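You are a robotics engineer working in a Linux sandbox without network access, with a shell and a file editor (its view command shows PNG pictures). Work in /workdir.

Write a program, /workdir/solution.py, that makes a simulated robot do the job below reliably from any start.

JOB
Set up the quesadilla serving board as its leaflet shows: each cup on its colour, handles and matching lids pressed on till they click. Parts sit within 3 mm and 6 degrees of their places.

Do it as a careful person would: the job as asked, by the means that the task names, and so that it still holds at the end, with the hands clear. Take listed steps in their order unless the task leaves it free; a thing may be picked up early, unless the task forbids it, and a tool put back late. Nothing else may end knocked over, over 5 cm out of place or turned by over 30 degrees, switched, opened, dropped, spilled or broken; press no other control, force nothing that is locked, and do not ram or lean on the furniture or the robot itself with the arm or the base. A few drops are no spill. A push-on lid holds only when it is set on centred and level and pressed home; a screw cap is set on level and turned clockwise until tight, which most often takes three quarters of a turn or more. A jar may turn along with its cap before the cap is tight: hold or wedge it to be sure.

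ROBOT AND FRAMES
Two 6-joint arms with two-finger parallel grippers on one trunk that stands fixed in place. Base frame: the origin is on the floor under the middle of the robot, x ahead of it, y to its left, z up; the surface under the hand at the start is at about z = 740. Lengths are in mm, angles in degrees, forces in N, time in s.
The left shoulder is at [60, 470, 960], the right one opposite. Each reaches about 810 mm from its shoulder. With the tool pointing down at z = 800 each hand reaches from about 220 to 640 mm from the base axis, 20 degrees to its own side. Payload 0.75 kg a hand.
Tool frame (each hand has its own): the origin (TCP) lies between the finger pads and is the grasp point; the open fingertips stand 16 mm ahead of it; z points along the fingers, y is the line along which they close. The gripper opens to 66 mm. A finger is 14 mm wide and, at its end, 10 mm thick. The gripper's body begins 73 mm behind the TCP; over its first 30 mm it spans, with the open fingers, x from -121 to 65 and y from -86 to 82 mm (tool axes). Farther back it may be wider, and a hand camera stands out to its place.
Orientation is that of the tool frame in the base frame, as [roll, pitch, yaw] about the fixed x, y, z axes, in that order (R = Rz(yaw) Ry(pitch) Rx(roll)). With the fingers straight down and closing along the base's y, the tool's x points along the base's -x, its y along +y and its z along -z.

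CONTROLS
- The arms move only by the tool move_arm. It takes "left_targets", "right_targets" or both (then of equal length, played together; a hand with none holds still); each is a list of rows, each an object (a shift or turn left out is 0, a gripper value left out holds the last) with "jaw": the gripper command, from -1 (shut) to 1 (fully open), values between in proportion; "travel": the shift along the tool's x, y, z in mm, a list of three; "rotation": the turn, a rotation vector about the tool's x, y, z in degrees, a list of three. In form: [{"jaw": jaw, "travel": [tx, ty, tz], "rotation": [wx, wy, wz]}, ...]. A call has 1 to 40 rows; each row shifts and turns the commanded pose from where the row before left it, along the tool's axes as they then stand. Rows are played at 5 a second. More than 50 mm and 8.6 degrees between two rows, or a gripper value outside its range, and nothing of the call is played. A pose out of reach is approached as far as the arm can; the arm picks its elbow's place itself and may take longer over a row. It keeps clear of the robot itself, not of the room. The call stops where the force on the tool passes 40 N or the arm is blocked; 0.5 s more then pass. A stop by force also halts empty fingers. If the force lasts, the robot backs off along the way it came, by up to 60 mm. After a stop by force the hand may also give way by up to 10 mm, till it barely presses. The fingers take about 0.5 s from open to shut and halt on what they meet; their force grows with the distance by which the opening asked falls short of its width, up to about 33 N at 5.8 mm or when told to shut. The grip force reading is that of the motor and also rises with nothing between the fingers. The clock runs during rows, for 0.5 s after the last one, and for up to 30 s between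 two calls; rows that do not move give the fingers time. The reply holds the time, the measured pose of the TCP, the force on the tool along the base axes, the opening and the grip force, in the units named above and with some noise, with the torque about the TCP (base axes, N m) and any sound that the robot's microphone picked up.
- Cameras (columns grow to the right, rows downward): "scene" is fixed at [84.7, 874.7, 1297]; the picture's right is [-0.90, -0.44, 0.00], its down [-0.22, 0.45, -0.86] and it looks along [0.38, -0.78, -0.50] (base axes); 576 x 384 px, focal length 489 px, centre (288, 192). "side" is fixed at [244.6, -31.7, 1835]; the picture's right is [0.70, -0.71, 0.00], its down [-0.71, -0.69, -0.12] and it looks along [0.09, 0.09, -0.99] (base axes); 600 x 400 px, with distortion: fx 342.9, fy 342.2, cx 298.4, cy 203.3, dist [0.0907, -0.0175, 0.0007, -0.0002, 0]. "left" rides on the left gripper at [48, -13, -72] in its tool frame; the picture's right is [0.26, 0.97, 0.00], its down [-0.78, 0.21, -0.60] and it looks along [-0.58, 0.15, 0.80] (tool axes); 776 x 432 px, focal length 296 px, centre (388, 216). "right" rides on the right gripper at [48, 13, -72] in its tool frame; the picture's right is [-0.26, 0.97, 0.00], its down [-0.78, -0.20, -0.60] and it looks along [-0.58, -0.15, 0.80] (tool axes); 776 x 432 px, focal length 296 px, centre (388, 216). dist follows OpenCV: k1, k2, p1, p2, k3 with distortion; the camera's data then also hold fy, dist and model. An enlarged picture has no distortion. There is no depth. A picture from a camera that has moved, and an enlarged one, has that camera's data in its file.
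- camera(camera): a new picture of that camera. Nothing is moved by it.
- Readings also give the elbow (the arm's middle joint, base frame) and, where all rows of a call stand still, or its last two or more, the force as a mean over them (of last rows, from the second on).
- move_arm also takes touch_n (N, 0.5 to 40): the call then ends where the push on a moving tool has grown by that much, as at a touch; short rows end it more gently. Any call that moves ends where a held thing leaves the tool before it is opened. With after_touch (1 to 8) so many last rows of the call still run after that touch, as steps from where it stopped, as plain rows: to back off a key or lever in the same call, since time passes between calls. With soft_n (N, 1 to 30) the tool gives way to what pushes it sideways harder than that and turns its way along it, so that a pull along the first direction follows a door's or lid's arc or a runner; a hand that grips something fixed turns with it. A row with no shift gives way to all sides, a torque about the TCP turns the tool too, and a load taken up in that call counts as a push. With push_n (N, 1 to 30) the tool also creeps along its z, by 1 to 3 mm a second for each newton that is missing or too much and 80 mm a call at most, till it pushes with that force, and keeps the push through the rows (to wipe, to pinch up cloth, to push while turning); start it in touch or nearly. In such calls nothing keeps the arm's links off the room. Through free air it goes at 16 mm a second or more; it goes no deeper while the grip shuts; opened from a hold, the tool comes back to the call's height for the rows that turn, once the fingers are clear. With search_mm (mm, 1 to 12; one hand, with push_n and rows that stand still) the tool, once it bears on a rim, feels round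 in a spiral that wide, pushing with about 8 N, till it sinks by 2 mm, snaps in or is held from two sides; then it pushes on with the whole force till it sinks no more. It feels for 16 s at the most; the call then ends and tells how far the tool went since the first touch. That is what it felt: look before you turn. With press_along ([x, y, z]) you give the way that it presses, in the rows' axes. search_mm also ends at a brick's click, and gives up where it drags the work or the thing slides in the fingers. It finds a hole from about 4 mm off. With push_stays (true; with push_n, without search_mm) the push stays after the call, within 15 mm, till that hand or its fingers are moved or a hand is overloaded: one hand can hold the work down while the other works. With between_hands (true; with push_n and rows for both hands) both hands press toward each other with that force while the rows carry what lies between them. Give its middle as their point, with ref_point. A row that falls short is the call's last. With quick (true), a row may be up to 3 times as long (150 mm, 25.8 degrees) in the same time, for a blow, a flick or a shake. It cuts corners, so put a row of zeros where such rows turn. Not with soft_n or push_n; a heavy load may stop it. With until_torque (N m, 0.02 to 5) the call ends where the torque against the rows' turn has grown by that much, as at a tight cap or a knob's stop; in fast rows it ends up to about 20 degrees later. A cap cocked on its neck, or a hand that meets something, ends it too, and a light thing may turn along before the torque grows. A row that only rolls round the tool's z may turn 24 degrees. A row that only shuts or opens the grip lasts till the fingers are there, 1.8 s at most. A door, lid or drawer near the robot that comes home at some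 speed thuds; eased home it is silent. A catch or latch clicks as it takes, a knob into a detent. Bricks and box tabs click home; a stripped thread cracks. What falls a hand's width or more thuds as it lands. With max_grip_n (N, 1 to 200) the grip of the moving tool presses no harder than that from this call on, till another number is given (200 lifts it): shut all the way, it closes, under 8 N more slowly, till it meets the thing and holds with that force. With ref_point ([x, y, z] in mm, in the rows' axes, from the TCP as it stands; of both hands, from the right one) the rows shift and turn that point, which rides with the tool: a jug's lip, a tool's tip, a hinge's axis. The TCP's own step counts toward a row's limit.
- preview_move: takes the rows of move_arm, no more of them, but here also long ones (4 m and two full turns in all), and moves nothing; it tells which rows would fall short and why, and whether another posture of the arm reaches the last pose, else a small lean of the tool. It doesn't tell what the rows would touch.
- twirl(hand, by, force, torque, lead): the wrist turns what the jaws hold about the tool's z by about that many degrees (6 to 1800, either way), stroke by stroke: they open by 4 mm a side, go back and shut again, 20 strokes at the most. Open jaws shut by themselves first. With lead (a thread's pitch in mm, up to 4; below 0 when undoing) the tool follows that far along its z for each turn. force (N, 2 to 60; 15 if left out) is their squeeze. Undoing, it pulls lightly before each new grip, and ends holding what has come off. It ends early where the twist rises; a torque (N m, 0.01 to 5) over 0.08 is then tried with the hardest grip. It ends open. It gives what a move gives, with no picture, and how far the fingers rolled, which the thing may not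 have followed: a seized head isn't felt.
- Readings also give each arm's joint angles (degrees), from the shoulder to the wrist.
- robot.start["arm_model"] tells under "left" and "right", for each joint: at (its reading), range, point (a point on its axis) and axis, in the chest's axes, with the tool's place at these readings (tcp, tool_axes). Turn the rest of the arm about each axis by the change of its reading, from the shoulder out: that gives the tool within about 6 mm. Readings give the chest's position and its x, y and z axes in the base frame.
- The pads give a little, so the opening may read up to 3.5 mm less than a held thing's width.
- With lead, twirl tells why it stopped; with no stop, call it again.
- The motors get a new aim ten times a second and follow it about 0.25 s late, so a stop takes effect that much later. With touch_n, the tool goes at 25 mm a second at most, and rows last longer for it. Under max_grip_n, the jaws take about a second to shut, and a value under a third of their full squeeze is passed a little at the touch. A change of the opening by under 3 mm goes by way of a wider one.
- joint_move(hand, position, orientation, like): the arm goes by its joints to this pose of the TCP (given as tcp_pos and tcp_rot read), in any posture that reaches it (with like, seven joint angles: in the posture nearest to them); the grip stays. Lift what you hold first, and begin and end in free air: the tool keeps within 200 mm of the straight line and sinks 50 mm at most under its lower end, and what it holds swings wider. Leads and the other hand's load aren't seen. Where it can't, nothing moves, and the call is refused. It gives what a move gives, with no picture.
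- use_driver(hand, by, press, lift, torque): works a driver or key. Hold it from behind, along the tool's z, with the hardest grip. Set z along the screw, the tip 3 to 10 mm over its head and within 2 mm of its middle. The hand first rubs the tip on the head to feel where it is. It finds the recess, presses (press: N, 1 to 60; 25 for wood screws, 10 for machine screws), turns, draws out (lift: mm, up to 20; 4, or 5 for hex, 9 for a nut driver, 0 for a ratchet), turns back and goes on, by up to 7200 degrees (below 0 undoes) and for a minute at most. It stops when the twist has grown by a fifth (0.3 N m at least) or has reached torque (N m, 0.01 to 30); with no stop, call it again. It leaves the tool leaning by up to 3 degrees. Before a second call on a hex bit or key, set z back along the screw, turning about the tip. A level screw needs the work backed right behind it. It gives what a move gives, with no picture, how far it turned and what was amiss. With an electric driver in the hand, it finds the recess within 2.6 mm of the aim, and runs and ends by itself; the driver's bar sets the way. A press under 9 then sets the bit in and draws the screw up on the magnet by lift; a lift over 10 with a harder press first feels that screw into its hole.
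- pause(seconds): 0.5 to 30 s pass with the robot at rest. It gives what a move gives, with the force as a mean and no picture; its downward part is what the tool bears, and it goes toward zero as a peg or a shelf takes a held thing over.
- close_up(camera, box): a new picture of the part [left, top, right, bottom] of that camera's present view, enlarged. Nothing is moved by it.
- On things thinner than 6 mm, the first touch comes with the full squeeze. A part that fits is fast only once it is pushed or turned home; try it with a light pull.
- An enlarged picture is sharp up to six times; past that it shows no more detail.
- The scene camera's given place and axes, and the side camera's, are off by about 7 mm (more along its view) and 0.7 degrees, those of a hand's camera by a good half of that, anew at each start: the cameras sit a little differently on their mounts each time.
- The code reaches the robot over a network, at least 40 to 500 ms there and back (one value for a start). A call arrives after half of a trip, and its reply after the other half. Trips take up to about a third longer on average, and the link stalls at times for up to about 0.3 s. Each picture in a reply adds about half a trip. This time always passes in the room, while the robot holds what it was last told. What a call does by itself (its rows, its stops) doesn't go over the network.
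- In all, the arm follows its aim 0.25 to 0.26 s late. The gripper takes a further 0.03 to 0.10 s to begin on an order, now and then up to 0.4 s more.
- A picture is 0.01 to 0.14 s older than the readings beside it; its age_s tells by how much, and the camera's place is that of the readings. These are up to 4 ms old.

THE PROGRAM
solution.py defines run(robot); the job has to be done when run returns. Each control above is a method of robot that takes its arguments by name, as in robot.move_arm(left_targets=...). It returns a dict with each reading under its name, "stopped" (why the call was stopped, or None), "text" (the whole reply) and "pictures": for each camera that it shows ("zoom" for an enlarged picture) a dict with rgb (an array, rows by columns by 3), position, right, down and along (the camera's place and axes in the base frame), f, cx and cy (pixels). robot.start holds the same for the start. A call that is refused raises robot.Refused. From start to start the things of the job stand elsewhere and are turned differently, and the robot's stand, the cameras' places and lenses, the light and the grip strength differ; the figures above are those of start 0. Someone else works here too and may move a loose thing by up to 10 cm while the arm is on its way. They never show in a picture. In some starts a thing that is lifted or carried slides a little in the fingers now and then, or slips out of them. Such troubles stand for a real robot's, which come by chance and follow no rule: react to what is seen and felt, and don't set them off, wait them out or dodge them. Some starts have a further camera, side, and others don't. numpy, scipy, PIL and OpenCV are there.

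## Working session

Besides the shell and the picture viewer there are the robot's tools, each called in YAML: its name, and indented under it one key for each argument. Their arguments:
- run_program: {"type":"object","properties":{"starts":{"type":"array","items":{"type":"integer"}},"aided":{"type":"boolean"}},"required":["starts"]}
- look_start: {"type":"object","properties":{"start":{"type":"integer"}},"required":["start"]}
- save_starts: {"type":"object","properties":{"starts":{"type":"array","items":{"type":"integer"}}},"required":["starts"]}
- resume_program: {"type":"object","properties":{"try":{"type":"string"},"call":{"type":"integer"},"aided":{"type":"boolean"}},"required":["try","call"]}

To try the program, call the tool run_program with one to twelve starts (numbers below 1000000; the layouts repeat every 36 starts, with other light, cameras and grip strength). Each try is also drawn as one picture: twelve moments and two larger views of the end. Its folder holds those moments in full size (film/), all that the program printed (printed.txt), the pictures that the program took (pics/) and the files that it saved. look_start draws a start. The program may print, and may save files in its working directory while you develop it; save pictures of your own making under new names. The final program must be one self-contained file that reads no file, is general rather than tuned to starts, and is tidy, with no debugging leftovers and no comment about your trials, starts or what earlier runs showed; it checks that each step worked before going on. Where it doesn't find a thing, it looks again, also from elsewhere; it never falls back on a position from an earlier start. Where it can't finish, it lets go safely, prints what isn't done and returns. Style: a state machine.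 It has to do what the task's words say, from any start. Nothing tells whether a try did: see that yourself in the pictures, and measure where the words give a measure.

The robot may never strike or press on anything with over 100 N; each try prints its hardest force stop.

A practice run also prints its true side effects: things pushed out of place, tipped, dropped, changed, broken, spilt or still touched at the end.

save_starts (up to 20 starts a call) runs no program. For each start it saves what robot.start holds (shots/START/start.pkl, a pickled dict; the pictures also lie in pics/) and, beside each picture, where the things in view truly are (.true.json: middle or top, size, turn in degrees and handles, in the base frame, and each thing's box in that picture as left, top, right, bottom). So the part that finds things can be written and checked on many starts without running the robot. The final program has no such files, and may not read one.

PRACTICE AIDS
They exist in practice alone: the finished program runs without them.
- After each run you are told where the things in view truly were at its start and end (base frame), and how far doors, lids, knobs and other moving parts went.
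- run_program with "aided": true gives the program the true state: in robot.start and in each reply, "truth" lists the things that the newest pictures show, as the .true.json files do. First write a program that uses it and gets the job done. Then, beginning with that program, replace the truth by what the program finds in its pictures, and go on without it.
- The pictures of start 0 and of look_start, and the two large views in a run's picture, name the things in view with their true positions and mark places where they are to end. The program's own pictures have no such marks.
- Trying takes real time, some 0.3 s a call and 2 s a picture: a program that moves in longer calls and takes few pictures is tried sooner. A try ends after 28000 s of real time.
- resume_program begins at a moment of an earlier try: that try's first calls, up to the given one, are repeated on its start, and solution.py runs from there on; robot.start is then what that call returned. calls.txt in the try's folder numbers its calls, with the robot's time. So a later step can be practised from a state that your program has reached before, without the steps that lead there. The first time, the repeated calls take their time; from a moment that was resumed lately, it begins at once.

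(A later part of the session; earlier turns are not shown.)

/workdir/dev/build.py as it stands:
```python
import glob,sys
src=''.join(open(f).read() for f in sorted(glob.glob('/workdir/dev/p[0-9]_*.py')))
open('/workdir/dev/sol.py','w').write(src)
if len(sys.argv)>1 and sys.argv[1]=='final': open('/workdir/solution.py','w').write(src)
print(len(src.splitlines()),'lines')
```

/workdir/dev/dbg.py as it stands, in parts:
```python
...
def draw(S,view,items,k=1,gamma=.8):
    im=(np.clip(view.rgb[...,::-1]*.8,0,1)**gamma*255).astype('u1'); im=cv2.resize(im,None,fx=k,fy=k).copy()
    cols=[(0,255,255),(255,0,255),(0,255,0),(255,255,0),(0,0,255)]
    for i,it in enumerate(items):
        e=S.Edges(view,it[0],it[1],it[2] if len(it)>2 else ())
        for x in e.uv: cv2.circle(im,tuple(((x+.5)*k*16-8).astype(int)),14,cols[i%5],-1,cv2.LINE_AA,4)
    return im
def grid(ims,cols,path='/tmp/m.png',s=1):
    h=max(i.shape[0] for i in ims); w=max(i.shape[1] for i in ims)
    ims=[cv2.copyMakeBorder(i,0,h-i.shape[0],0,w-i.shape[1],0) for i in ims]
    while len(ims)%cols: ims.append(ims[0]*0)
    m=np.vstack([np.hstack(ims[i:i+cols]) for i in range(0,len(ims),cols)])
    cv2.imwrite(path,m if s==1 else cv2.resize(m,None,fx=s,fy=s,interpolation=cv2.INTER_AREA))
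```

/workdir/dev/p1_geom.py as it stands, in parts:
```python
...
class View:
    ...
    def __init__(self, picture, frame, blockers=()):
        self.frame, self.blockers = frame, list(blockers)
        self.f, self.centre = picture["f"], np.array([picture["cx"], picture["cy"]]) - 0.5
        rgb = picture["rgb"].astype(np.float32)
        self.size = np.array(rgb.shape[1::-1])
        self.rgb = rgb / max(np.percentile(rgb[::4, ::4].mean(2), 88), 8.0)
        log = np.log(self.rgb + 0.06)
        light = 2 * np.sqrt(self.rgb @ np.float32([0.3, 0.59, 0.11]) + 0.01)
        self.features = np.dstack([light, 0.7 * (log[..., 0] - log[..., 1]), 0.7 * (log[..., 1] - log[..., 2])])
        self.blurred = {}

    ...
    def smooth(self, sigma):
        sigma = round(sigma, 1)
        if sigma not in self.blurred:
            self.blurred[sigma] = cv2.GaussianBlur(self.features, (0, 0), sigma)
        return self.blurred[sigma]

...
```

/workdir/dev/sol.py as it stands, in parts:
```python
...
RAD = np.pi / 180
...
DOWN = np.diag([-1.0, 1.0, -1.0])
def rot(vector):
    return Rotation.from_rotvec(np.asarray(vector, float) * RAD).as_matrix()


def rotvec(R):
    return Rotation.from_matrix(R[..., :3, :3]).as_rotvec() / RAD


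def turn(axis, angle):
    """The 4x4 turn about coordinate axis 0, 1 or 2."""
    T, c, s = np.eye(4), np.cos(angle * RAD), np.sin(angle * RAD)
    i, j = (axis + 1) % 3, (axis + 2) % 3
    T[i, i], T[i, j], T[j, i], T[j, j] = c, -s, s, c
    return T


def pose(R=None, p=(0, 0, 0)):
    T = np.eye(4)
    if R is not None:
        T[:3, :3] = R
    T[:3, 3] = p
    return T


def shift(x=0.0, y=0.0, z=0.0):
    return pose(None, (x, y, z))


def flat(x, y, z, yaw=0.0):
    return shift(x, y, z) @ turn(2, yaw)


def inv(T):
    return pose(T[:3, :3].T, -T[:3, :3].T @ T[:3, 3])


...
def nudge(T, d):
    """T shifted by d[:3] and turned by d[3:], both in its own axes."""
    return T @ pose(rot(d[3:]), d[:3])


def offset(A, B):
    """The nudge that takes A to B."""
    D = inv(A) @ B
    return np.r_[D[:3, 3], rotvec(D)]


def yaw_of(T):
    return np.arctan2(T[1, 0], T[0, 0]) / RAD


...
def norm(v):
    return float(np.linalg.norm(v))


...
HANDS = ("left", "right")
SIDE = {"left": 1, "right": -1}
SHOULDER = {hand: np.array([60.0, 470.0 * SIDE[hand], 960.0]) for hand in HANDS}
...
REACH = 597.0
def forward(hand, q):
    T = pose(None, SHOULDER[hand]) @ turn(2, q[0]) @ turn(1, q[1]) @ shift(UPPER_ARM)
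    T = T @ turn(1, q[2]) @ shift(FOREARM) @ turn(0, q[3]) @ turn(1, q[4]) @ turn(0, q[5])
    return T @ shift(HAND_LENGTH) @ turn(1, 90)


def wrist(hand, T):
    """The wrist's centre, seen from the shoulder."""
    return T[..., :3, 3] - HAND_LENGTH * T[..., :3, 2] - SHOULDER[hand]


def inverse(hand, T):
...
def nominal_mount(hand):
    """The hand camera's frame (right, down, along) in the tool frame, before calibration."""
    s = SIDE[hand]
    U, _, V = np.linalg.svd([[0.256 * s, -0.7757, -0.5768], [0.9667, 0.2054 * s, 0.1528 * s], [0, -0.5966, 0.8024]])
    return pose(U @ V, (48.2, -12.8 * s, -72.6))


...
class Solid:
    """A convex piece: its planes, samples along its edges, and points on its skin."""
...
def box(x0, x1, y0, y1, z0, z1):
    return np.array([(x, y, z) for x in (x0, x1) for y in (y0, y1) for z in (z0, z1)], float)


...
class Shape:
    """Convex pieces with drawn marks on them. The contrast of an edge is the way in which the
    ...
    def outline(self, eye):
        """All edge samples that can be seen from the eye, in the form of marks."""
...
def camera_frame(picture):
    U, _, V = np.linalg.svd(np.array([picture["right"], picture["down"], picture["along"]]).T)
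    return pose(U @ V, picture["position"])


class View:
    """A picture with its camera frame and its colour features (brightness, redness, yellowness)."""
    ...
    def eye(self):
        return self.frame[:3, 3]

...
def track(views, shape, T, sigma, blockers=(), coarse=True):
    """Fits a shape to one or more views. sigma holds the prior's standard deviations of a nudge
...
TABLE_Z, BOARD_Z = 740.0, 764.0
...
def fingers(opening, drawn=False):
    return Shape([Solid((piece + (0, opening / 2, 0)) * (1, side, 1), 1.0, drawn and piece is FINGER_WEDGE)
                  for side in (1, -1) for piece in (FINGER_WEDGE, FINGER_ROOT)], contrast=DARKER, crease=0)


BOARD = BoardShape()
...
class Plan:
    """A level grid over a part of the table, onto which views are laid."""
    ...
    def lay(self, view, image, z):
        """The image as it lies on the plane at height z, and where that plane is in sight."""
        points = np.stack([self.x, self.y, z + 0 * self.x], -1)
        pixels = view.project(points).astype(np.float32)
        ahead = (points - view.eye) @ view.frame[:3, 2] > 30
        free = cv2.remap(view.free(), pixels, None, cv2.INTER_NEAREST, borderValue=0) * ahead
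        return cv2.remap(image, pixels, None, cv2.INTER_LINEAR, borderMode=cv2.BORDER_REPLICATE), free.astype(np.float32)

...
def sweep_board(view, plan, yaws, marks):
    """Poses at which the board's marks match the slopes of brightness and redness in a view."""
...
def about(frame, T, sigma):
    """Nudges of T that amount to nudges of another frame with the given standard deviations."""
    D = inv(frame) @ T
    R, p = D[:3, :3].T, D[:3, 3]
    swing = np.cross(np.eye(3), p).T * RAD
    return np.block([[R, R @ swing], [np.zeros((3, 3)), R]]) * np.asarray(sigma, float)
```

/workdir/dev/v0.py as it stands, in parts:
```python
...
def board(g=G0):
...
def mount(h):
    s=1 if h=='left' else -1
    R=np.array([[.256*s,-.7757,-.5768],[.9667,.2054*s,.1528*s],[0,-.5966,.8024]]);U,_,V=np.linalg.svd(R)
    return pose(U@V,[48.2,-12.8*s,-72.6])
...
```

View /tmp/m.png

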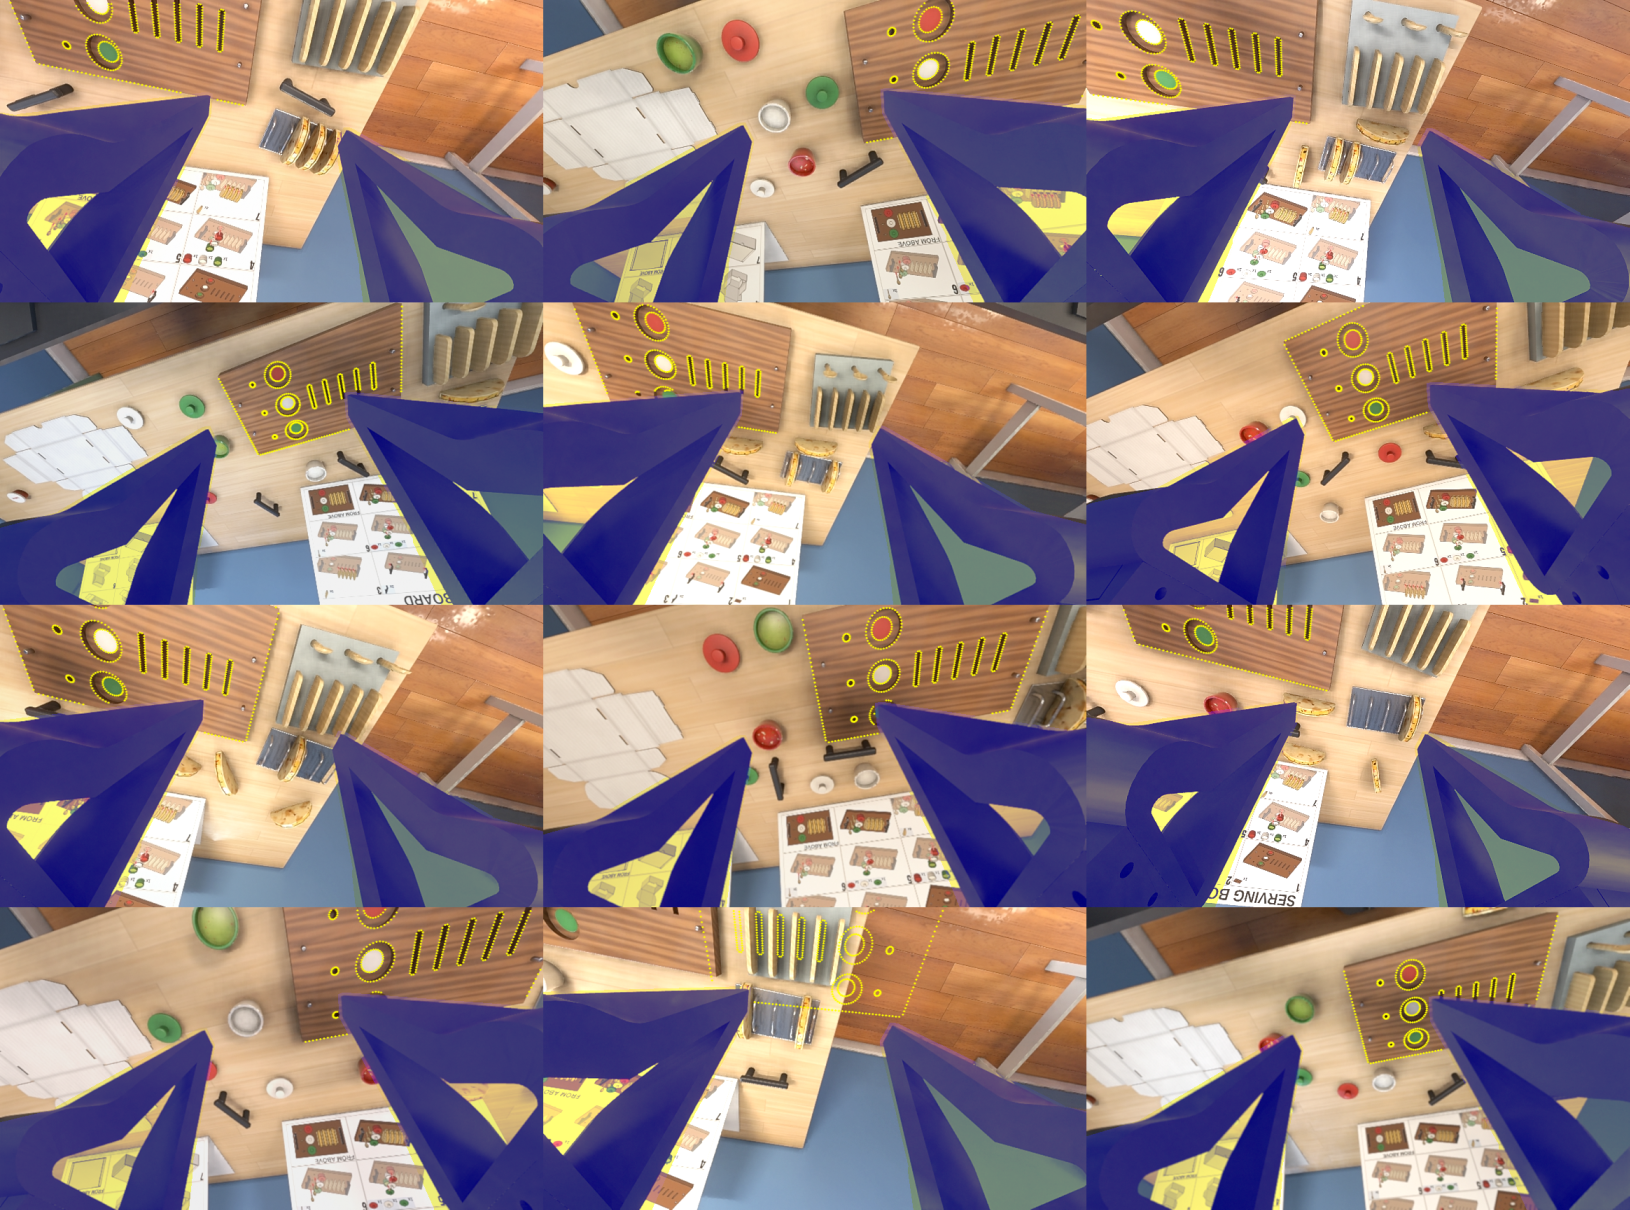

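```bash
cd /workdir; cat >> dev/p3_seeing.py <<'EOF'


class Calibration:
    """What turns one arm's readings into true poses: joint offsets, a last small nudge, the camera's mount."""

    SPREAD = np.array([1.5, 1.5, 1.5, 2.5, 2.5, 2.5, 1.0, 1.0, 1.0, 0.3, 0.3, 0.3])

    def __init__(self, hand):
        self.hand, self.values, self.mount = hand, np.zeros(12), nominal_mount(hand)

    def true(self, reading, values=None):
        values = self.values if values is None else values
        return nudge(forward(self.hand, inverse(self.hand, reading) + values[:6]), values[6:])

    def reading(self, true):
        return forward(self.hand, inverse(self.hand, true @ inv(nudge(np.eye(4), self.values[6:]))) - self.values[:6])

    def view(self, picture, hand_shape):
        reading = camera_frame(picture) @ inv(nominal_mount(self.hand))
        tool = self.true(reading)
        view = View(picture, tool @ self.mount, [(hand_shape, tool)])
        view.reading, view.tool = reading, tool
        return view

    def fit_mount(self, picture, opening):
        """Finds the camera's place on the hand from the fingers' outline."""
        nominal = nominal_mount(self.hand)
        fit = track([View(picture, nominal)], fingers(opening, True), np.eye(4), [4, 3, 4, 0.35, 0.35, 0.35])
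        if fit.support > 0.65:
            self.mount = inv(fit.T) @ nominal
        return fit.support > 0.65


class Sighting:
    """The board's pose in a hand's tool frame, at a reading of that arm."""

    def __init__(self, calibration, view, fit):
        self.calibration, self.reading, self.board = calibration, view.reading, inv(view.tool) @ fit.T
        noise = about(view.tool, fit.T, [0.4, 0.4, 0.4, 0.12, 0.12, 0.12])
        covariance = np.linalg.inv(fit.information + 1e-4 * np.eye(6)) + noise @ noise.T
        self.whiten = np.linalg.cholesky(np.linalg.inv(covariance)).T


def calibrate(calibrations, sightings, board):
    """Adjusts both arms and the board's place to all sightings; returns the board and each sighting's misfit."""
    def misfits(x):
        placed = flat(x[0], x[1], BOARD_Z, x[2])
        values = {c: x[3 + 12 * i:15 + 12 * i] for i, c in enumerate(calibrations)}
        return np.array([s.whiten @ offset(s.calibration.true(s.reading, values[s.calibration]) @ s.board, placed)
                         for s in sightings])

    spread = np.tile(Calibration.SPREAD, len(calibrations))
    start = np.concatenate([[board[0, 3], board[1, 3], yaw_of(board)]] + [c.values for c in calibrations])
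    x = least_squares(lambda x: np.r_[misfits(x).ravel(), x[3:] / spread], start, xtol=1e-5, ftol=1e-5).x
    for i, calibration in enumerate(calibrations):
        calibration.values = x[3 + 12 * i:15 + 12 * i]
    return flat(x[0], x[1], BOARD_Z, x[2]), np.sqrt((misfits(x) ** 2).mean(1))
EOF
python dev/build.py; cat > /tmp/a.py <<'EOF'
import sys,pickle,time; sys.path.insert(0,'/workdir/dev')
import sol as S, dbg, numpy as np, cv2, json
np.set_printoptions(suppress=True,precision=2,linewidth=220)
for s in (4,6,14):
    D=pickle.load(open(f'/workdir/runs/005_start{s}/cal.pkl','rb')); tr=D['B']; data=D['data']
    if not isinstance(tr,np.ndarray): print(tr)
    st=pickle.load(open(f'/workdir/shots/{s}/start.pkl','rb'))
    C={h:S.Calibration(h) for h in S.HANDS}; F=S.fingers(66)
    for h in S.HANDS: C[h].fit_mount(st['pictures'][h],66.); print(S.offset(S.nominal_mount(h),C[h].mount))
    B=tr.copy(); B[2,3]=764; sights=[]
    order=[0,32,9,41,18,50,27,59,5,37,14,46]; 
    for n,i in enumerate(order):
        d=data[i]; c=C[d['hand']]; v=c.view(d['pic'],F); k=1 if n<2 else .4
        f=S.track([v],S.BOARD,B,S.about(v.tool,B,np.array([8,8,8,2.5,2.5,2.5])*k))
        if f.support>.6: sights.append(S.Sighting(c,v,f))
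        t=time.time(); B1,m=S.calibrate(list(C.values()),sights,B); print(i,'%.2f %.0f'%(f.support,f.seen),S.offset(v.tool,B@S.inv(f.T)@v.tool),m.max().round(2),round(time.time()-t,2)); B=B1
    print(S.offset(tr,B),[c.values for c in C.values()])
    E=[];out=[]
    for i,d in enumerate(data):
        c=C[d['hand']]; v=c.view(d['pic'],F); f=S.track([v],S.BOARD,B,S.about(v.tool,B,[2,2,2,.7,.7,.7]))
        e=S.offset(v.tool,B@S.inv(f.T)@v.tool); E.append(np.r_[e,f.support])
        if f.support>.6 and abs(e[:3]).max()<4: out.append((d['hand'],d['pic'],B@S.inv(f.T)@v.frame,B@S.inv(f.T)@v.tool))
    E=np.array(E); print(np.sqrt((E[:32]**2).mean(0)),np.sqrt((E[32:]**2).mean(0)),abs(E).max(0),E[:,6].min(),len(out))
    pickle.dump((B,out),open(f'/tmp/views{s}.pkl','wb'))
EOF
python /tmp/a.py
```

```text
576 lines
{'name': 'serving board', 'centre': [386.0, 115.0, 757.0], 'size': [320.0, 200.0, 34.0], 'yaw': -92.0, 'tilt': 0, 'foot_top_z': [740.0, 774.0]}
[-1.21 -1.3  -7.16 -0.12  0.1   0.08]
[-0.85  1.32 -0.93 -0.05 -0.11  0.06]Traceback (most recent call last):
  File "/tmp/a.py", line 14, in <module>
    f=S.track([v],S.BOARD,B,S.about(v.tool,B,np.array([8,8,8,2.5,2.5,2.5])*k))
                            ~~~~~~~^^^^^^^^^^^^^^^^^^^^^^^^^^^^^^^^^^^^^^^^^^
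  File "/workdir/dev/sol.py", line 516, in about
    D = inv(frame) @ T
        ~~~~~~~~~~~^~~
ValueError: matmul: Input operand 1 does not have enough dimensions (has 0, gufunc core with signature (n?,k),(k,m?)->(n?,m?) requires 1)
```

```bash
cd /workdir; sed -i "s/    if not isinstance(tr,np.ndarray): print(tr)/    tr=S.flat(*tr['centre'][:2],764,tr['yaw'])/" /tmp/a.py; python /tmp/a.py
```

```text
[-1.21 -1.3  -7.16 -0.12  0.1   0.08]
[-0.85  1.32 -0.93 -0.05 -0.11  0.06]
0 0.86 279 [-2.81 -6.48 -2.01  0.13 -1.77  2.87] 0.04 0.06
32 0.82 355 [-5.66  0.83  0.21 -1.29  1.75 -3.24] 0.15 0.11
9 0.91 330 [ 0.59 -0.33 -0.15  0.02 -0.47  0.  ] 0.14 0.15
41 0.87 421 [ 0.02  0.1  -0.21 -0.    0.1  -0.18] 0.17 0.14
18 0.92 376 [-0.19 -0.07  0.34  0.09  0.01  0.01] 0.18 0.17
50 0.77 370 [-0.6   0.2  -0.53 -0.21  0.12  0.01] 0.2 0.21
27 0.95 336 [-0.06  0.2  -0.31  0.07 -0.07 -0.  ] 0.2 0.25
59 0.80 397 [ 0.11 -0.24 -0.11  0.05 -0.03 -0.03] 0.21 0.28
5 0.92 354 [ 0.01 -0.13 -0.2   0.02 -0.27  0.02] 0.23 0.31
37 0.80 317 [-0.44  0.31  0.05  0.04 -0.07 -0.01] 0.3 0.33
14 0.94 368 [-0.   -0.21  0.21 -0.02 -0.05  0.  ] 0.3 0.37
46 0.83 313 [0.01 0.46 0.15 0.14 0.02 0.06] 0.34 0.4
[ 0.43  5.64  0.    0.    0.   -0.58] [array([-0.09, -0.06,  0.26,  0.05, -2.1 ,  3.17,  0.07, -0.  , -0.25, -0.07, -0.05,  0.05]), array([-0.78,  0.13, -0.32,  1.34, -0.22, -1.32,  0.25, -0.08,  0.02, -0.09,  0.01, -0.02])]
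[0.18 0.18 0.13 0.05 0.05 0.04 0.92] [0.14 0.22 0.24 0.08 0.06 0.04 0.79] [0.39 0.62 0.54 0.22 0.17 0.15 0.97] 0.7478248169156418 64
[-3.38 -0.76 -0.32  0.09  0.   -0.05]
[-2.83 -1.23  6.16  0.28 -0.09  0.45]
0 0.81 295 [5.07 3.64 3.81 0.9  1.5  0.56] 0.04 0.06
32 0.79 347 [ 2.86 -4.91  0.51  2.51 -1.1  -3.49] 0.08 0.11
9 0.86 319 [-0.42 -1.14 -1.61  0.38 -0.41  0.19] 0.4 0.14
41 0.72 230 [-0.62 -0.35  0.19 -0.07 -0.28  0.01] 0.41 0.19
18 0.88 293 [ 0.12  0.35 -0.4   0.25 -0.22  0.07] 0.48 0.24
50 0.80 318 [ 0.38 -0.55 -0.07  0.07  0.1   0.04] 0.49 0.29
27 0.87 333 [ 0.22  0.84  0.08  0.06 -0.14  0.06] 0.55 0.24
59 0.73 372 [ 0.25 -0.05 -0.04 -0.    0.08 -0.08] 0.56 0.28
5 0.82 336 [ 0.43 -0.27  0.12  0.09 -0.04  0.01] 0.58 0.31
37 0.72 332 [-0.21  0.06  0.33  0.06 -0.04 -0.07] 0.58 0.33
14 0.91 358 [ 0.55 -0.09  0.26  0.25 -0.23 -0.03] 0.61 0.38
46 0.76 348 [ 0.46  0.37  0.16 -0.02 -0.01  0.02] 0.61 0.42
[ 1.71 -3.74  0.    0.    0.   -0.35] [array([ 0.66,  0.06,  0.04, -1.88,  1.  ,  2.35,  0.08, -0.21, -0.  , -0.05, -0.08,  0.03]), array([ 0.71,  0.22, -0.28, -2.46,  1.55, -1.22,  0.12,  0.31,  0.15, -0.08,  0.03, -0.02])]
[0.34 0.36 0.17 0.12 0.13 0.06 0.85] [0.18 0.26 0.23 0.04 0.07 0.07 0.77] [0.74 0.82 0.73 0.24 0.37 0.19 0.96] 0.7017171133184622 64
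[ 0.11 -1.39  2.76  0.17  0.18  0.17]
[-0.12 -3.29 -4.3   0.   -0.23 -0.06]
0 0.93 260 [-0.17 -3.08  0.36  0.66 -0.9  -2.08] 0.03 0.06
32 0.80 377 [-5.92 -1.   -3.54  3.24  1.21  0.09] 0.12 0.11
9 0.93 338 [-0.54 -0.06 -0.4   0.02  0.02 -0.01] 0.12 0.12
41 0.80 383 [-0.9  -0.74  1.31 -0.01 -0.09 -0.11] 0.26 0.19
18 0.94 337 [-0.39 -0.1   0.05 -0.09  0.07 -0.05] 0.26 0.18
50 0.77 330 [-0.1   0.68  0.66 -0.1  -0.15  0.02] 0.29 0.24
27 0.90 285 [ 0.29 -0.07  0.25  0.23  0.04 -0.12] 0.29 0.29
59 0.76 333 [ 0.36 -0.27  0.73  0.12 -0.18  0.  ] 0.35 0.28
5 0.94 364 [ 0.44  0.2   0.46  0.04  0.01 -0.01] 0.35 0.3
37 0.73 303 [ 0.41 -0.22 -0.16  0.01 -0.04 -0.13] 0.35 0.33
14 0.93 368 [-0.08  0.4  -0.08  0.03 -0.04 -0.03] 0.35 0.37
46 0.80 395 [ 0.35  0.34  0.23  0.05  0.03 -0.06] 0.37 0.41
[ 1.21 -7.63  0.    0.    0.    0.79] [array([ 0.72,  0.21, -0.22, -0.67, -0.98, -1.83,  0.16,  0.12,  0.25,  0.  ,  0.  , -0.03]), array([ 0.72,  0.1 , -0.17, -0.87, -3.23, -0.48, -0.03, -0.09, -0.45, -0.05,  0.02, -0.01])]
[0.15 0.18 0.21 0.06 0.05 0.03 0.92] [0.21 0.23 0.26 0.09 0.08 0.05 0.78] [0.62 0.74 0.6  0.2  0.34 0.12 0.96] 0.7272900884145912 64
```

```bash
cd /workdir; cat >> dev/p3_seeing.py <<'EOF'


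def ramp(value, zero, one):
    return np.clip((value - zero) / (one - zero), 0, 1)


def colours(view):
    """How well each pixel fits each of the things' colours, judged against the table's colour in that view."""
    if not view.classes:
        features = view.smooth(0.8)
        laid, free = Plan(280, 720, -520, 480, 6.0).lay(view, features, TABLE_Z)
        sample = laid[free > 0]
        if len(sample) > 100:
            sample = sample[(sample[:, 2] > 0.09) & (np.abs(sample[:, 1] - 0.13) < 0.14)
                            & (sample[:, 0] > 0.8 * np.percentile(sample[:, 0], 85))]
        table = np.median(sample, 0) if len(sample) > 60 else np.array([1.9, 0.14, 0.2])
        light, red, yellow = (features[..., 0] / table[0]) ** 2, features[..., 1] - table[1], features[..., 2] - table[2]
        pale = ramp(yellow / table[2], -0.25, -0.55) * ramp(red, 0.08, 0.02) * ramp(red, -0.32, -0.24)
        view.classes = {
            "red": ramp(red, 0.3, 0.45) * ramp(yellow, 0.25, 0.1),
            "green": ramp(red, -0.14, -0.26) * ramp(yellow, -0.1, 0.02),
            "white": pale * ramp(light, 0.5, 0.75) * ramp(yellow, -0.42, -0.32),
            "grey": pale * ramp(light, 1.15, 0.95) * ramp(light, 0.2, 0.3) * ramp(red, -0.03, -0.09),
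            "black": ramp(light, 0.45, 0.3) * ramp(np.abs(red + 0.08), 0.2, 0.12) * ramp(yellow, 0.02, -0.06),
            "orange": ramp(yellow, 0.2, 0.4) * ramp(red, -0.12, -0.04),
        }
    return view.classes
EOF
sed -i 's/        self.blurred = {}/        self.blurred, self.classes = {}, {}/' dev/p1_geom.py; python dev/build.py; cat > /tmp/a.py <<'EOF'
import sys,pickle,time; sys.path.insert(0,'/workdir/dev')
import sol as S, dbg, numpy as np, cv2, json
ims=[]
col=dict(red=(0,0,255),green=(0,255,0),white=(255,255,255),grey=(255,120,0),black=(255,0,255),orange=(0,200,255))
for s,h in ((9,'left'),(13,'right'),(19,'right'),(10,'left'),(7,'right'),(2,'left'),(17,'right'),(12,'left')):
    st=pickle.load(open(f'/workdir/shots/{s}/start.pkl','rb')); c=S.Calibration(h); c.fit_mount(st['pictures'][h],66.)
    v=c.view(st['pictures'][h],S.fingers(66)); K=S.colours(v)
    im=sum(K[k][...,None]*np.array(col[k]) for k in col).clip(0,255)*v.free()[...,None]
    ims+=[st['pictures'][h]['rgb'][...,::-1],im.astype('u1')]
dbg.grid(ims,4,s=.6)
EOF
python /tmp/a.py
```

```text
603 lines
```

View /tmp/m.png

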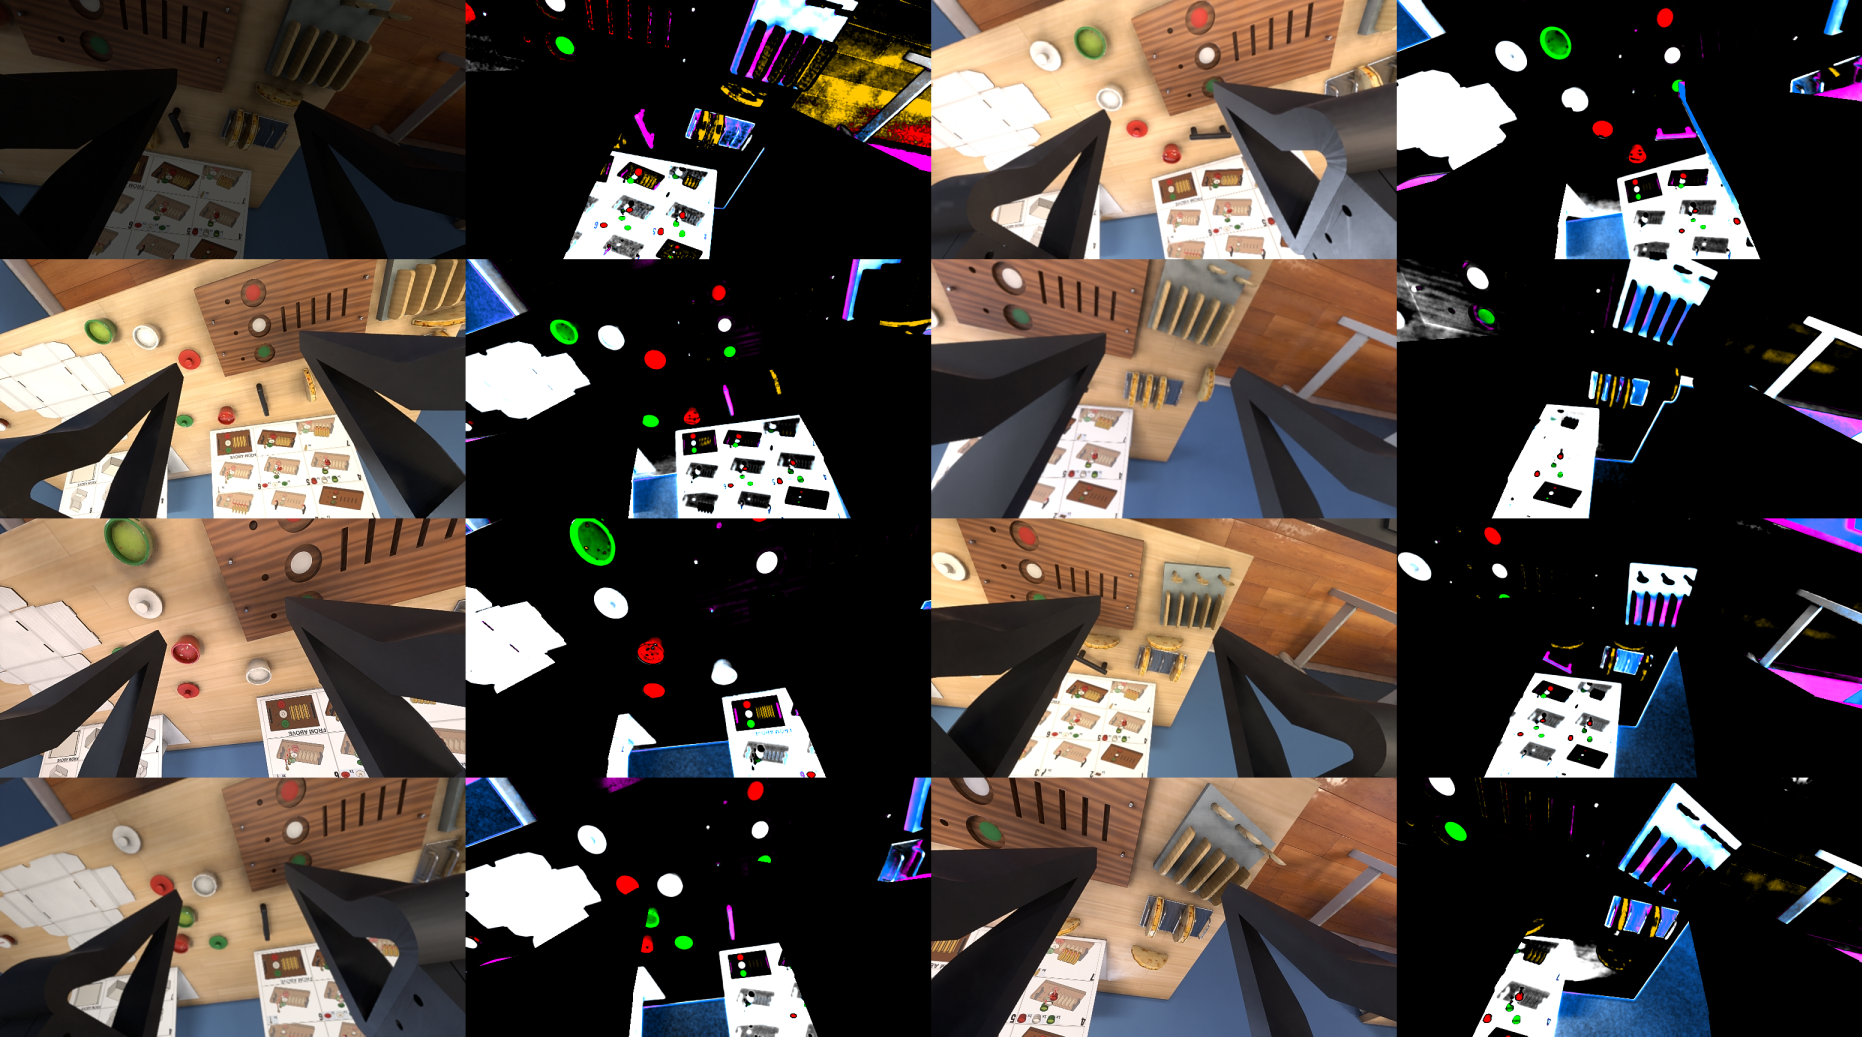

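```bash
cd /workdir; df -h /workdir /tmp | cat; head -5 runs/007_start4/calls.txt; python - <<'EOF'
import sys,pickle; sys.path.insert(0,'/workdir/dev')
import sol as S, dbg, numpy as np, cv2
from scipy.spatial.transform import Rotation as R
o=pickle.load(open('/workdir/runs/007_start4/out.pkl','rb')); ims=[]
for (cmd,r),p,z in o['side']:
    T=S.pose(R.from_euler('xyz',r['left_tcp_rot'],degrees=True).as_matrix(),r['left_tcp_pos'])
    c=S.Calibration('left'); c.values[:6]=[-0.09, -0.06,  0.26,  0.05, -2.1 ,  3.17]; T=c.true(T)
    v=S.View(p,S.camera_frame(p)); 
    f=S.track([S.View(z,S.camera_frame(z))],S.fingers(66,True),T,[8,8,8,1,1,1]); print(f.support,S.offset(T,f.T)); T=f.T
    body=S.Shape([S.Solid(b) for b in (S.box(-121,-35,-26,26,-125,-73),S.box(-35,35,-86,86,-105,-73),S.box(30,65,-35,8,-105,-66),S.box(-45,45,-45,45,-230,-100))])
    ims.append(dbg.draw(S,v,[(S.fingers(66,True),T),(body,T)],1.6,.5))
dbg.grid(ims,2)
EOF
```

```text
Filesystem      Size  Used Avail Use% Mounted on
/dev/vda        252G  2.2G   79G   3% /
/dev/vda        252G  2.2G   79G   3% /
1 3.4 s move_arm
2 6.6 s move_arm
3 7.0 s close_up
4 7.5 s close_up
5 11.5 s move_arm
0.9138689151317798 [-10.33033499  -5.21809905  -9.73102544   0.17954663  -0.35044853
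  -0.25781606]
0.9616731211312565 [  5.36623535  -4.99614653 -12.51121808   1.31804607   0.51983659
  -0.22206194]
```

View /tmp/m.png

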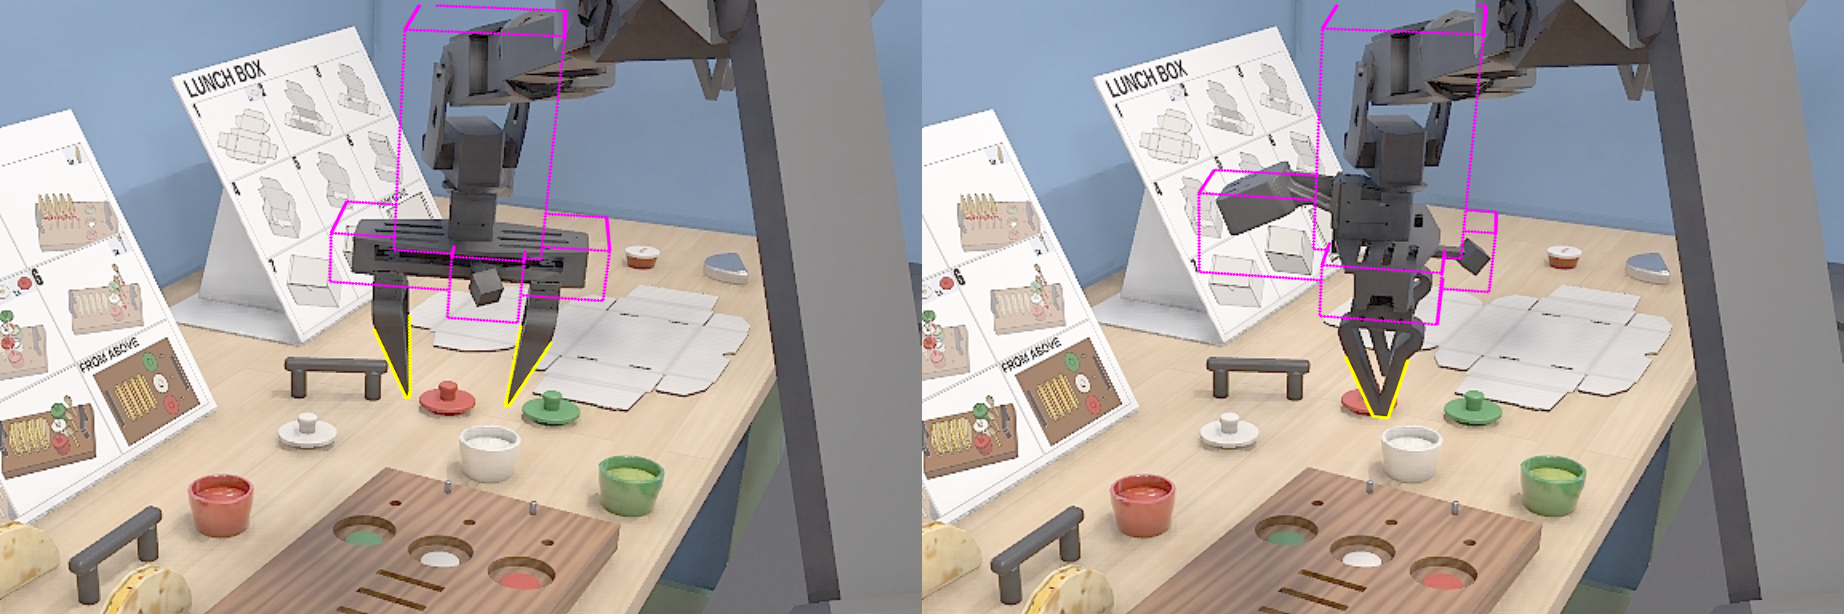

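```bash
cd /workdir; cat > dev/p4_arm.py <<'EOF'


# ---------------------------------------------------------------- moving an arm

LIMITS = np.array([[-100, -75, 18.5, -150, 12, -170], [100, 80, 160, 150, 120, 170]], float)


class Trouble(Exception):
    """A step did not go as it should."""


def can_reach(hand, T, spare=0.0):
    q = inverse(hand, T)
    return norm(wrist(hand, T)) <= REACH - spare and (q > LIMITS[0]).all() and (q < LIMITS[1]).all()


def drawn_in(hand, T, spare=3.0):
    """The pose, drawn level toward the shoulder as far as is needed to reach it."""
    w = wrist(hand, T)
    room = np.sqrt(max((REACH - spare) ** 2 - w[2] ** 2, 1.0))
    return shift(*(w[:2] * min(0.0, room / norm(w[:2]) - 1))) @ T


def aimed(hand, point, yaw, lean=0.0):
    """The tool at a point, turned by yaw from the arm's own heading and leaning toward its far side."""
    way = np.asarray(point, float) - SHOULDER[hand]
    return flat(*point, np.arctan2(way[1], way[0]) / RAD + yaw) @ turn(1, -lean) @ pose(DOWN)


def line(A, B, step, twist=0.0):
    """Poses from after A up to B. The twist is the part of the turn that is made about the upright."""
    rest = rotvec(inv(A) @ turn(2, -twist) @ B)
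    count = int(max(1, np.ceil(max(norm(B[:3, 3] - A[:3, 3]) / step, (abs(twist) + norm(rest)) / (0.2 * step)))))
    return [pose(turn(2, twist * t)[:3, :3] @ A[:3, :3] @ rot(rest * t), A[:3, 3] + t * (B[:3, 3] - A[:3, 3]))
            for t in np.arange(1, count + 1) / count]


def swing(hand, A, B, step):
    """A way from A to B that turns the wrist the way round on which it stays within its range."""
    qa, qb = inverse(hand, A), inverse(hand, B)
    near = (qb[0] - qa[0]) - (qb[5] - qa[5])
    D = B[:3, :3] @ A[:3, :3].T
    twist = np.arctan2(D[1, 0] - D[0, 1], D[0, 0] + D[1, 1]) / RAD
    twist += 360 * round((near - twist) / 360)
    return [drawn_in(hand, T, 0.0) for T in line(A, B, step, twist)]


class Arm:
    """One arm. Poses given to it are true ones. Its joints stick, so each is commanded ahead of
    where it is to come to rest, by a lead that depends on the way it moves and is learnt on the go."""

    def __init__(self, robot, hand):
        self.robot, self.hand, self.calibration = robot, hand, Calibration(hand)
        self.leads = np.array([[-0.15, -2.5, -0.3, -0.25, -0.25, -0.25], [0.15, -0.35, 0.3, 0.25, 0.25, 0.25]])
        self.take(robot.start)
        self.command = self.reading

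    def take(self, reply):
        self.reply, self.opening = reply, reply[self.hand + "_opening"]
        turned = Rotation.from_euler("xyz", reply[self.hand + "_tcp_rot"], degrees=True).as_matrix()
        self.reading = pose(turned, reply[self.hand + "_tcp_pos"])
        return reply

    @property
    def tool(self):
        return self.calibration.true(self.reading)

    def look(self):
        reply = self.take(self.robot.camera(camera=self.hand))
        self.picture = reply["pictures"][self.hand]
        return self.calibration.view(self.picture, fingers(self.opening))

    def play(self, rows, **options):
        for first in range(0, len(rows), 40):
            self.take(self.robot.move_arm(**{self.hand + "_targets": rows[first:first + 40]}, **options))
            if self.reply["stopped"]:
                self.command = self.reading
                break
        return self.reply["stopped"]

    def rows(self, commands):
        rows = []
        for command in commands:
            for T in line(self.command, command, 42.0):
                step = offset(self.command, T)
                rows.append({"travel": step[:3].tolist(), "rotation": step[3:].tolist()})
                self.command = T
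        return rows

    def follow(self, poses, rest=2, **options):
        """Moves through the poses, one in each row."""
        start = q = inverse(self.hand, self.reading)
        lead, ways, commands = inverse(self.hand, self.command) - q, np.zeros(6), []
        for T in poses:
            target = inverse(self.hand, self.calibration.reading(T))
            moves = np.abs(target - q) > 0.03
            start = np.where(moves & (np.sign(target - q) != ways), q, start)
            ways, q = np.where(moves, np.sign(target - q), ways), np.where(moves, target, q)
            lead = np.where(ways == 0, lead, np.where(ways > 0, self.leads[1], self.leads[0]))
            commands.append(forward(self.hand, target + lead))
        stopped = self.play(self.rows(commands) + [{}] * rest, **options)
        self.log = (start, ways, target, lead, inverse(self.hand, self.reading))
        return stopped

    def anchor(self):
        """Makes the commanded pose known again."""
        angles = Rotation.from_matrix(self.command[:3, :3]).as_euler("xyz", degrees=True)
        self.take(self.robot.joint_move(hand=self.hand, position=self.command[:3, 3].tolist(), orientation=angles.tolist(),
                                        like=list(self.reply[self.hand + "_joint angles"])))
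EOF
python dev/build.py
cat > dev/rec.py <<'EOF'
"dev only: record every call and reply; replay them offline"
import pickle, numpy as np, cv2, os, time
class Recorder:
    def __init__(s,robot):
        s._r=robot; s.start=robot.start; s.Refused=robot.Refused; s.n=0; s.f=open('rec.pkl','wb'); pickle.dump(('start',{},robot.start),s.f); s.t=0
    def __getattr__(s,name):
        fn=getattr(s._r,name)
        def call(**k):
            t=time.time()
            try: r=fn(**k)
            except s.Refused as e:
                pickle.dump((name,k,str(e)),s.f); s.f.flush(); raise
            s.n+=1; s.t+=time.time()-t
            q=dict(r)
            if r.get('pictures'): q['pictures']={c:{**p,'rgb':cv2.imencode('.png',p['rgb'],[cv2.IMWRITE_PNG_COMPRESSION,1])[1]} for c,p in r['pictures'].items()}
            pickle.dump((name,k,q),s.f); s.f.flush(); return r
        return call
def load(path):
    out=[]
    with open(os.path.join(path,'rec.pkl'),'rb') as f:
        while True:
            try: out.append(pickle.load(f))
            except EOFError: return out
def unpack(r):
    if isinstance(r,dict) and r.get('pictures'):
        r=dict(r); r['pictures']={c:{**p,'rgb':p['rgb'] if p['rgb'].ndim==3 else cv2.imdecode(p['rgb'],1)} for c,p in r['pictures'].items()}
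    return r
class End(BaseException): pass
class Replay:
    class Refused(Exception): pass
    def __init__(s,path,stop=10**9):
        s.log=load(path); s.start=s.log[0][2]; s.n=0; s.i=0; s.stop=stop
    def __getattr__(s,name):
        def call(**k):
            s.i+=1
            if s.i>=len(s.log) or s.n>=s.stop: raise End('end of record')
            nm,kk,r=s.log[s.i]
            if nm!=name or set(kk)!=set(k): raise End(f'diverged at {s.n+1}: {name} {list(k)} vs {nm} {list(kk)}')
            if isinstance(r,str): raise s.Refused(r)
            s.n+=1; return unpack(r)
        return call
EOF
cat > solution.py <<'EOF'
import sys; sys.path.insert(0,'/workdir/dev')
from sol import *
import rec, pickle, time
np.set_printoptions(suppress=True,precision=2,linewidth=220)
def peer(hand,point,distance,yaw,lean):
    T=aimed(hand,point,yaw,lean)
    return drawn_in(hand,T@turn(1,14)@shift(0,0,-distance)@turn(1,-14+14)@np.eye(4)) if False else drawn_in(hand,T@shift(0,0,-distance)@turn(1,14)@shift(-48,13*SIDE[hand],72))
def run(robot):
    robot=rec.Recorder(robot); arms={h:Arm(robot,h) for h in HANDS}; L=[]
    def go(a,T,step=40):
        a.follow(swing(a.hand,a.tool,T,step)); L.append((a.hand,step,a.log))
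    park={h:aimed(h,(340,500*SIDE[h],1030),0) for h in HANDS}
    for h,a in arms.items():
        a.anchor(); go(a,park[h])
    B=None; sights=[]; pics=[]
    for h,a in arms.items():
        s=SIDE[h]; c=a.calibration
        go(a,peer(h,(400,40*s,764),330,s*45,14)); v=a.look(); c.fit_mount(a.picture,a.opening); v=c.view(a.picture,fingers(a.opening))
        if B is None: B=sweep_board(v,Plan(200,640,-340,340,3.),np.arange(0,360,4),BOARD.marks)[0][1]
        for n,(d,yaw,lean) in enumerate(((0,0,0),(230,-50,5),(220,0,35),(200,100,15),(210,45,28),(190,10,12))):
            if n: go(a,peer(h,B[:3,3],d,yaw*s,lean)); v=a.look()
            pics.append((h,a.picture))
            f=track([v],BOARD,B,about(v.tool,B,np.array([8,8,8,2.5,2.5,2.5])*(1 if n==0 else .4)))
            print(h,n,a.tool[:3,3],inverse(h,a.tool),'%.2f %.0f'%(f.support,f.seen),offset(v.tool,B@inv(f.T)@v.tool))
            if f.support>.6: sights.append(Sighting(c,v,f)); B,m=calibrate([x.calibration for x in arms.values()],sights,B)
        for x,y in ((320,90),(490,90),(660,90),(660,390),(490,390),(320,390)):
            way=np.degrees(np.arctan2(y*s-470*s,x-60))
            go(a,peer(h,(x,y*s,750),340,-way,12 if x>600 else 0)); v=a.look(); pics.append((h,a.picture))
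        for P,yaw,lean in ((B[:3,3]+(0,60*s,0),45,0),((330,330*s,0),0,0),(B[:3,3]+(0,-30*s,0),45,30)):
            T=aimed(h,(P[0],P[1],870),yaw*s,lean)
            if not can_reach(h,T): continue
            go(a,drawn_in(h,shift(z=50)@T)); 
            for dz,step in ((10,15),(6,3),(3,2),(0,2),(-3,2),(10,5),(40,10),(10,15),(5,3)):
                W=shift(z=dz)@T; go(a,W,step); print('   ',dz,a.tool[:3,3]-W[:3,3],rotvec(a.tool@inv(W)),a.log[1],a.log[4]-a.log[2])
        go(a,park[h])
    pickle.dump((B,{h:(a.calibration.values,a.calibration.mount) for h,a in arms.items()},pics,L),open('out.pkl','wb'))
    print(robot.n,robot.t)
EOF
```

```text
712 lines
```

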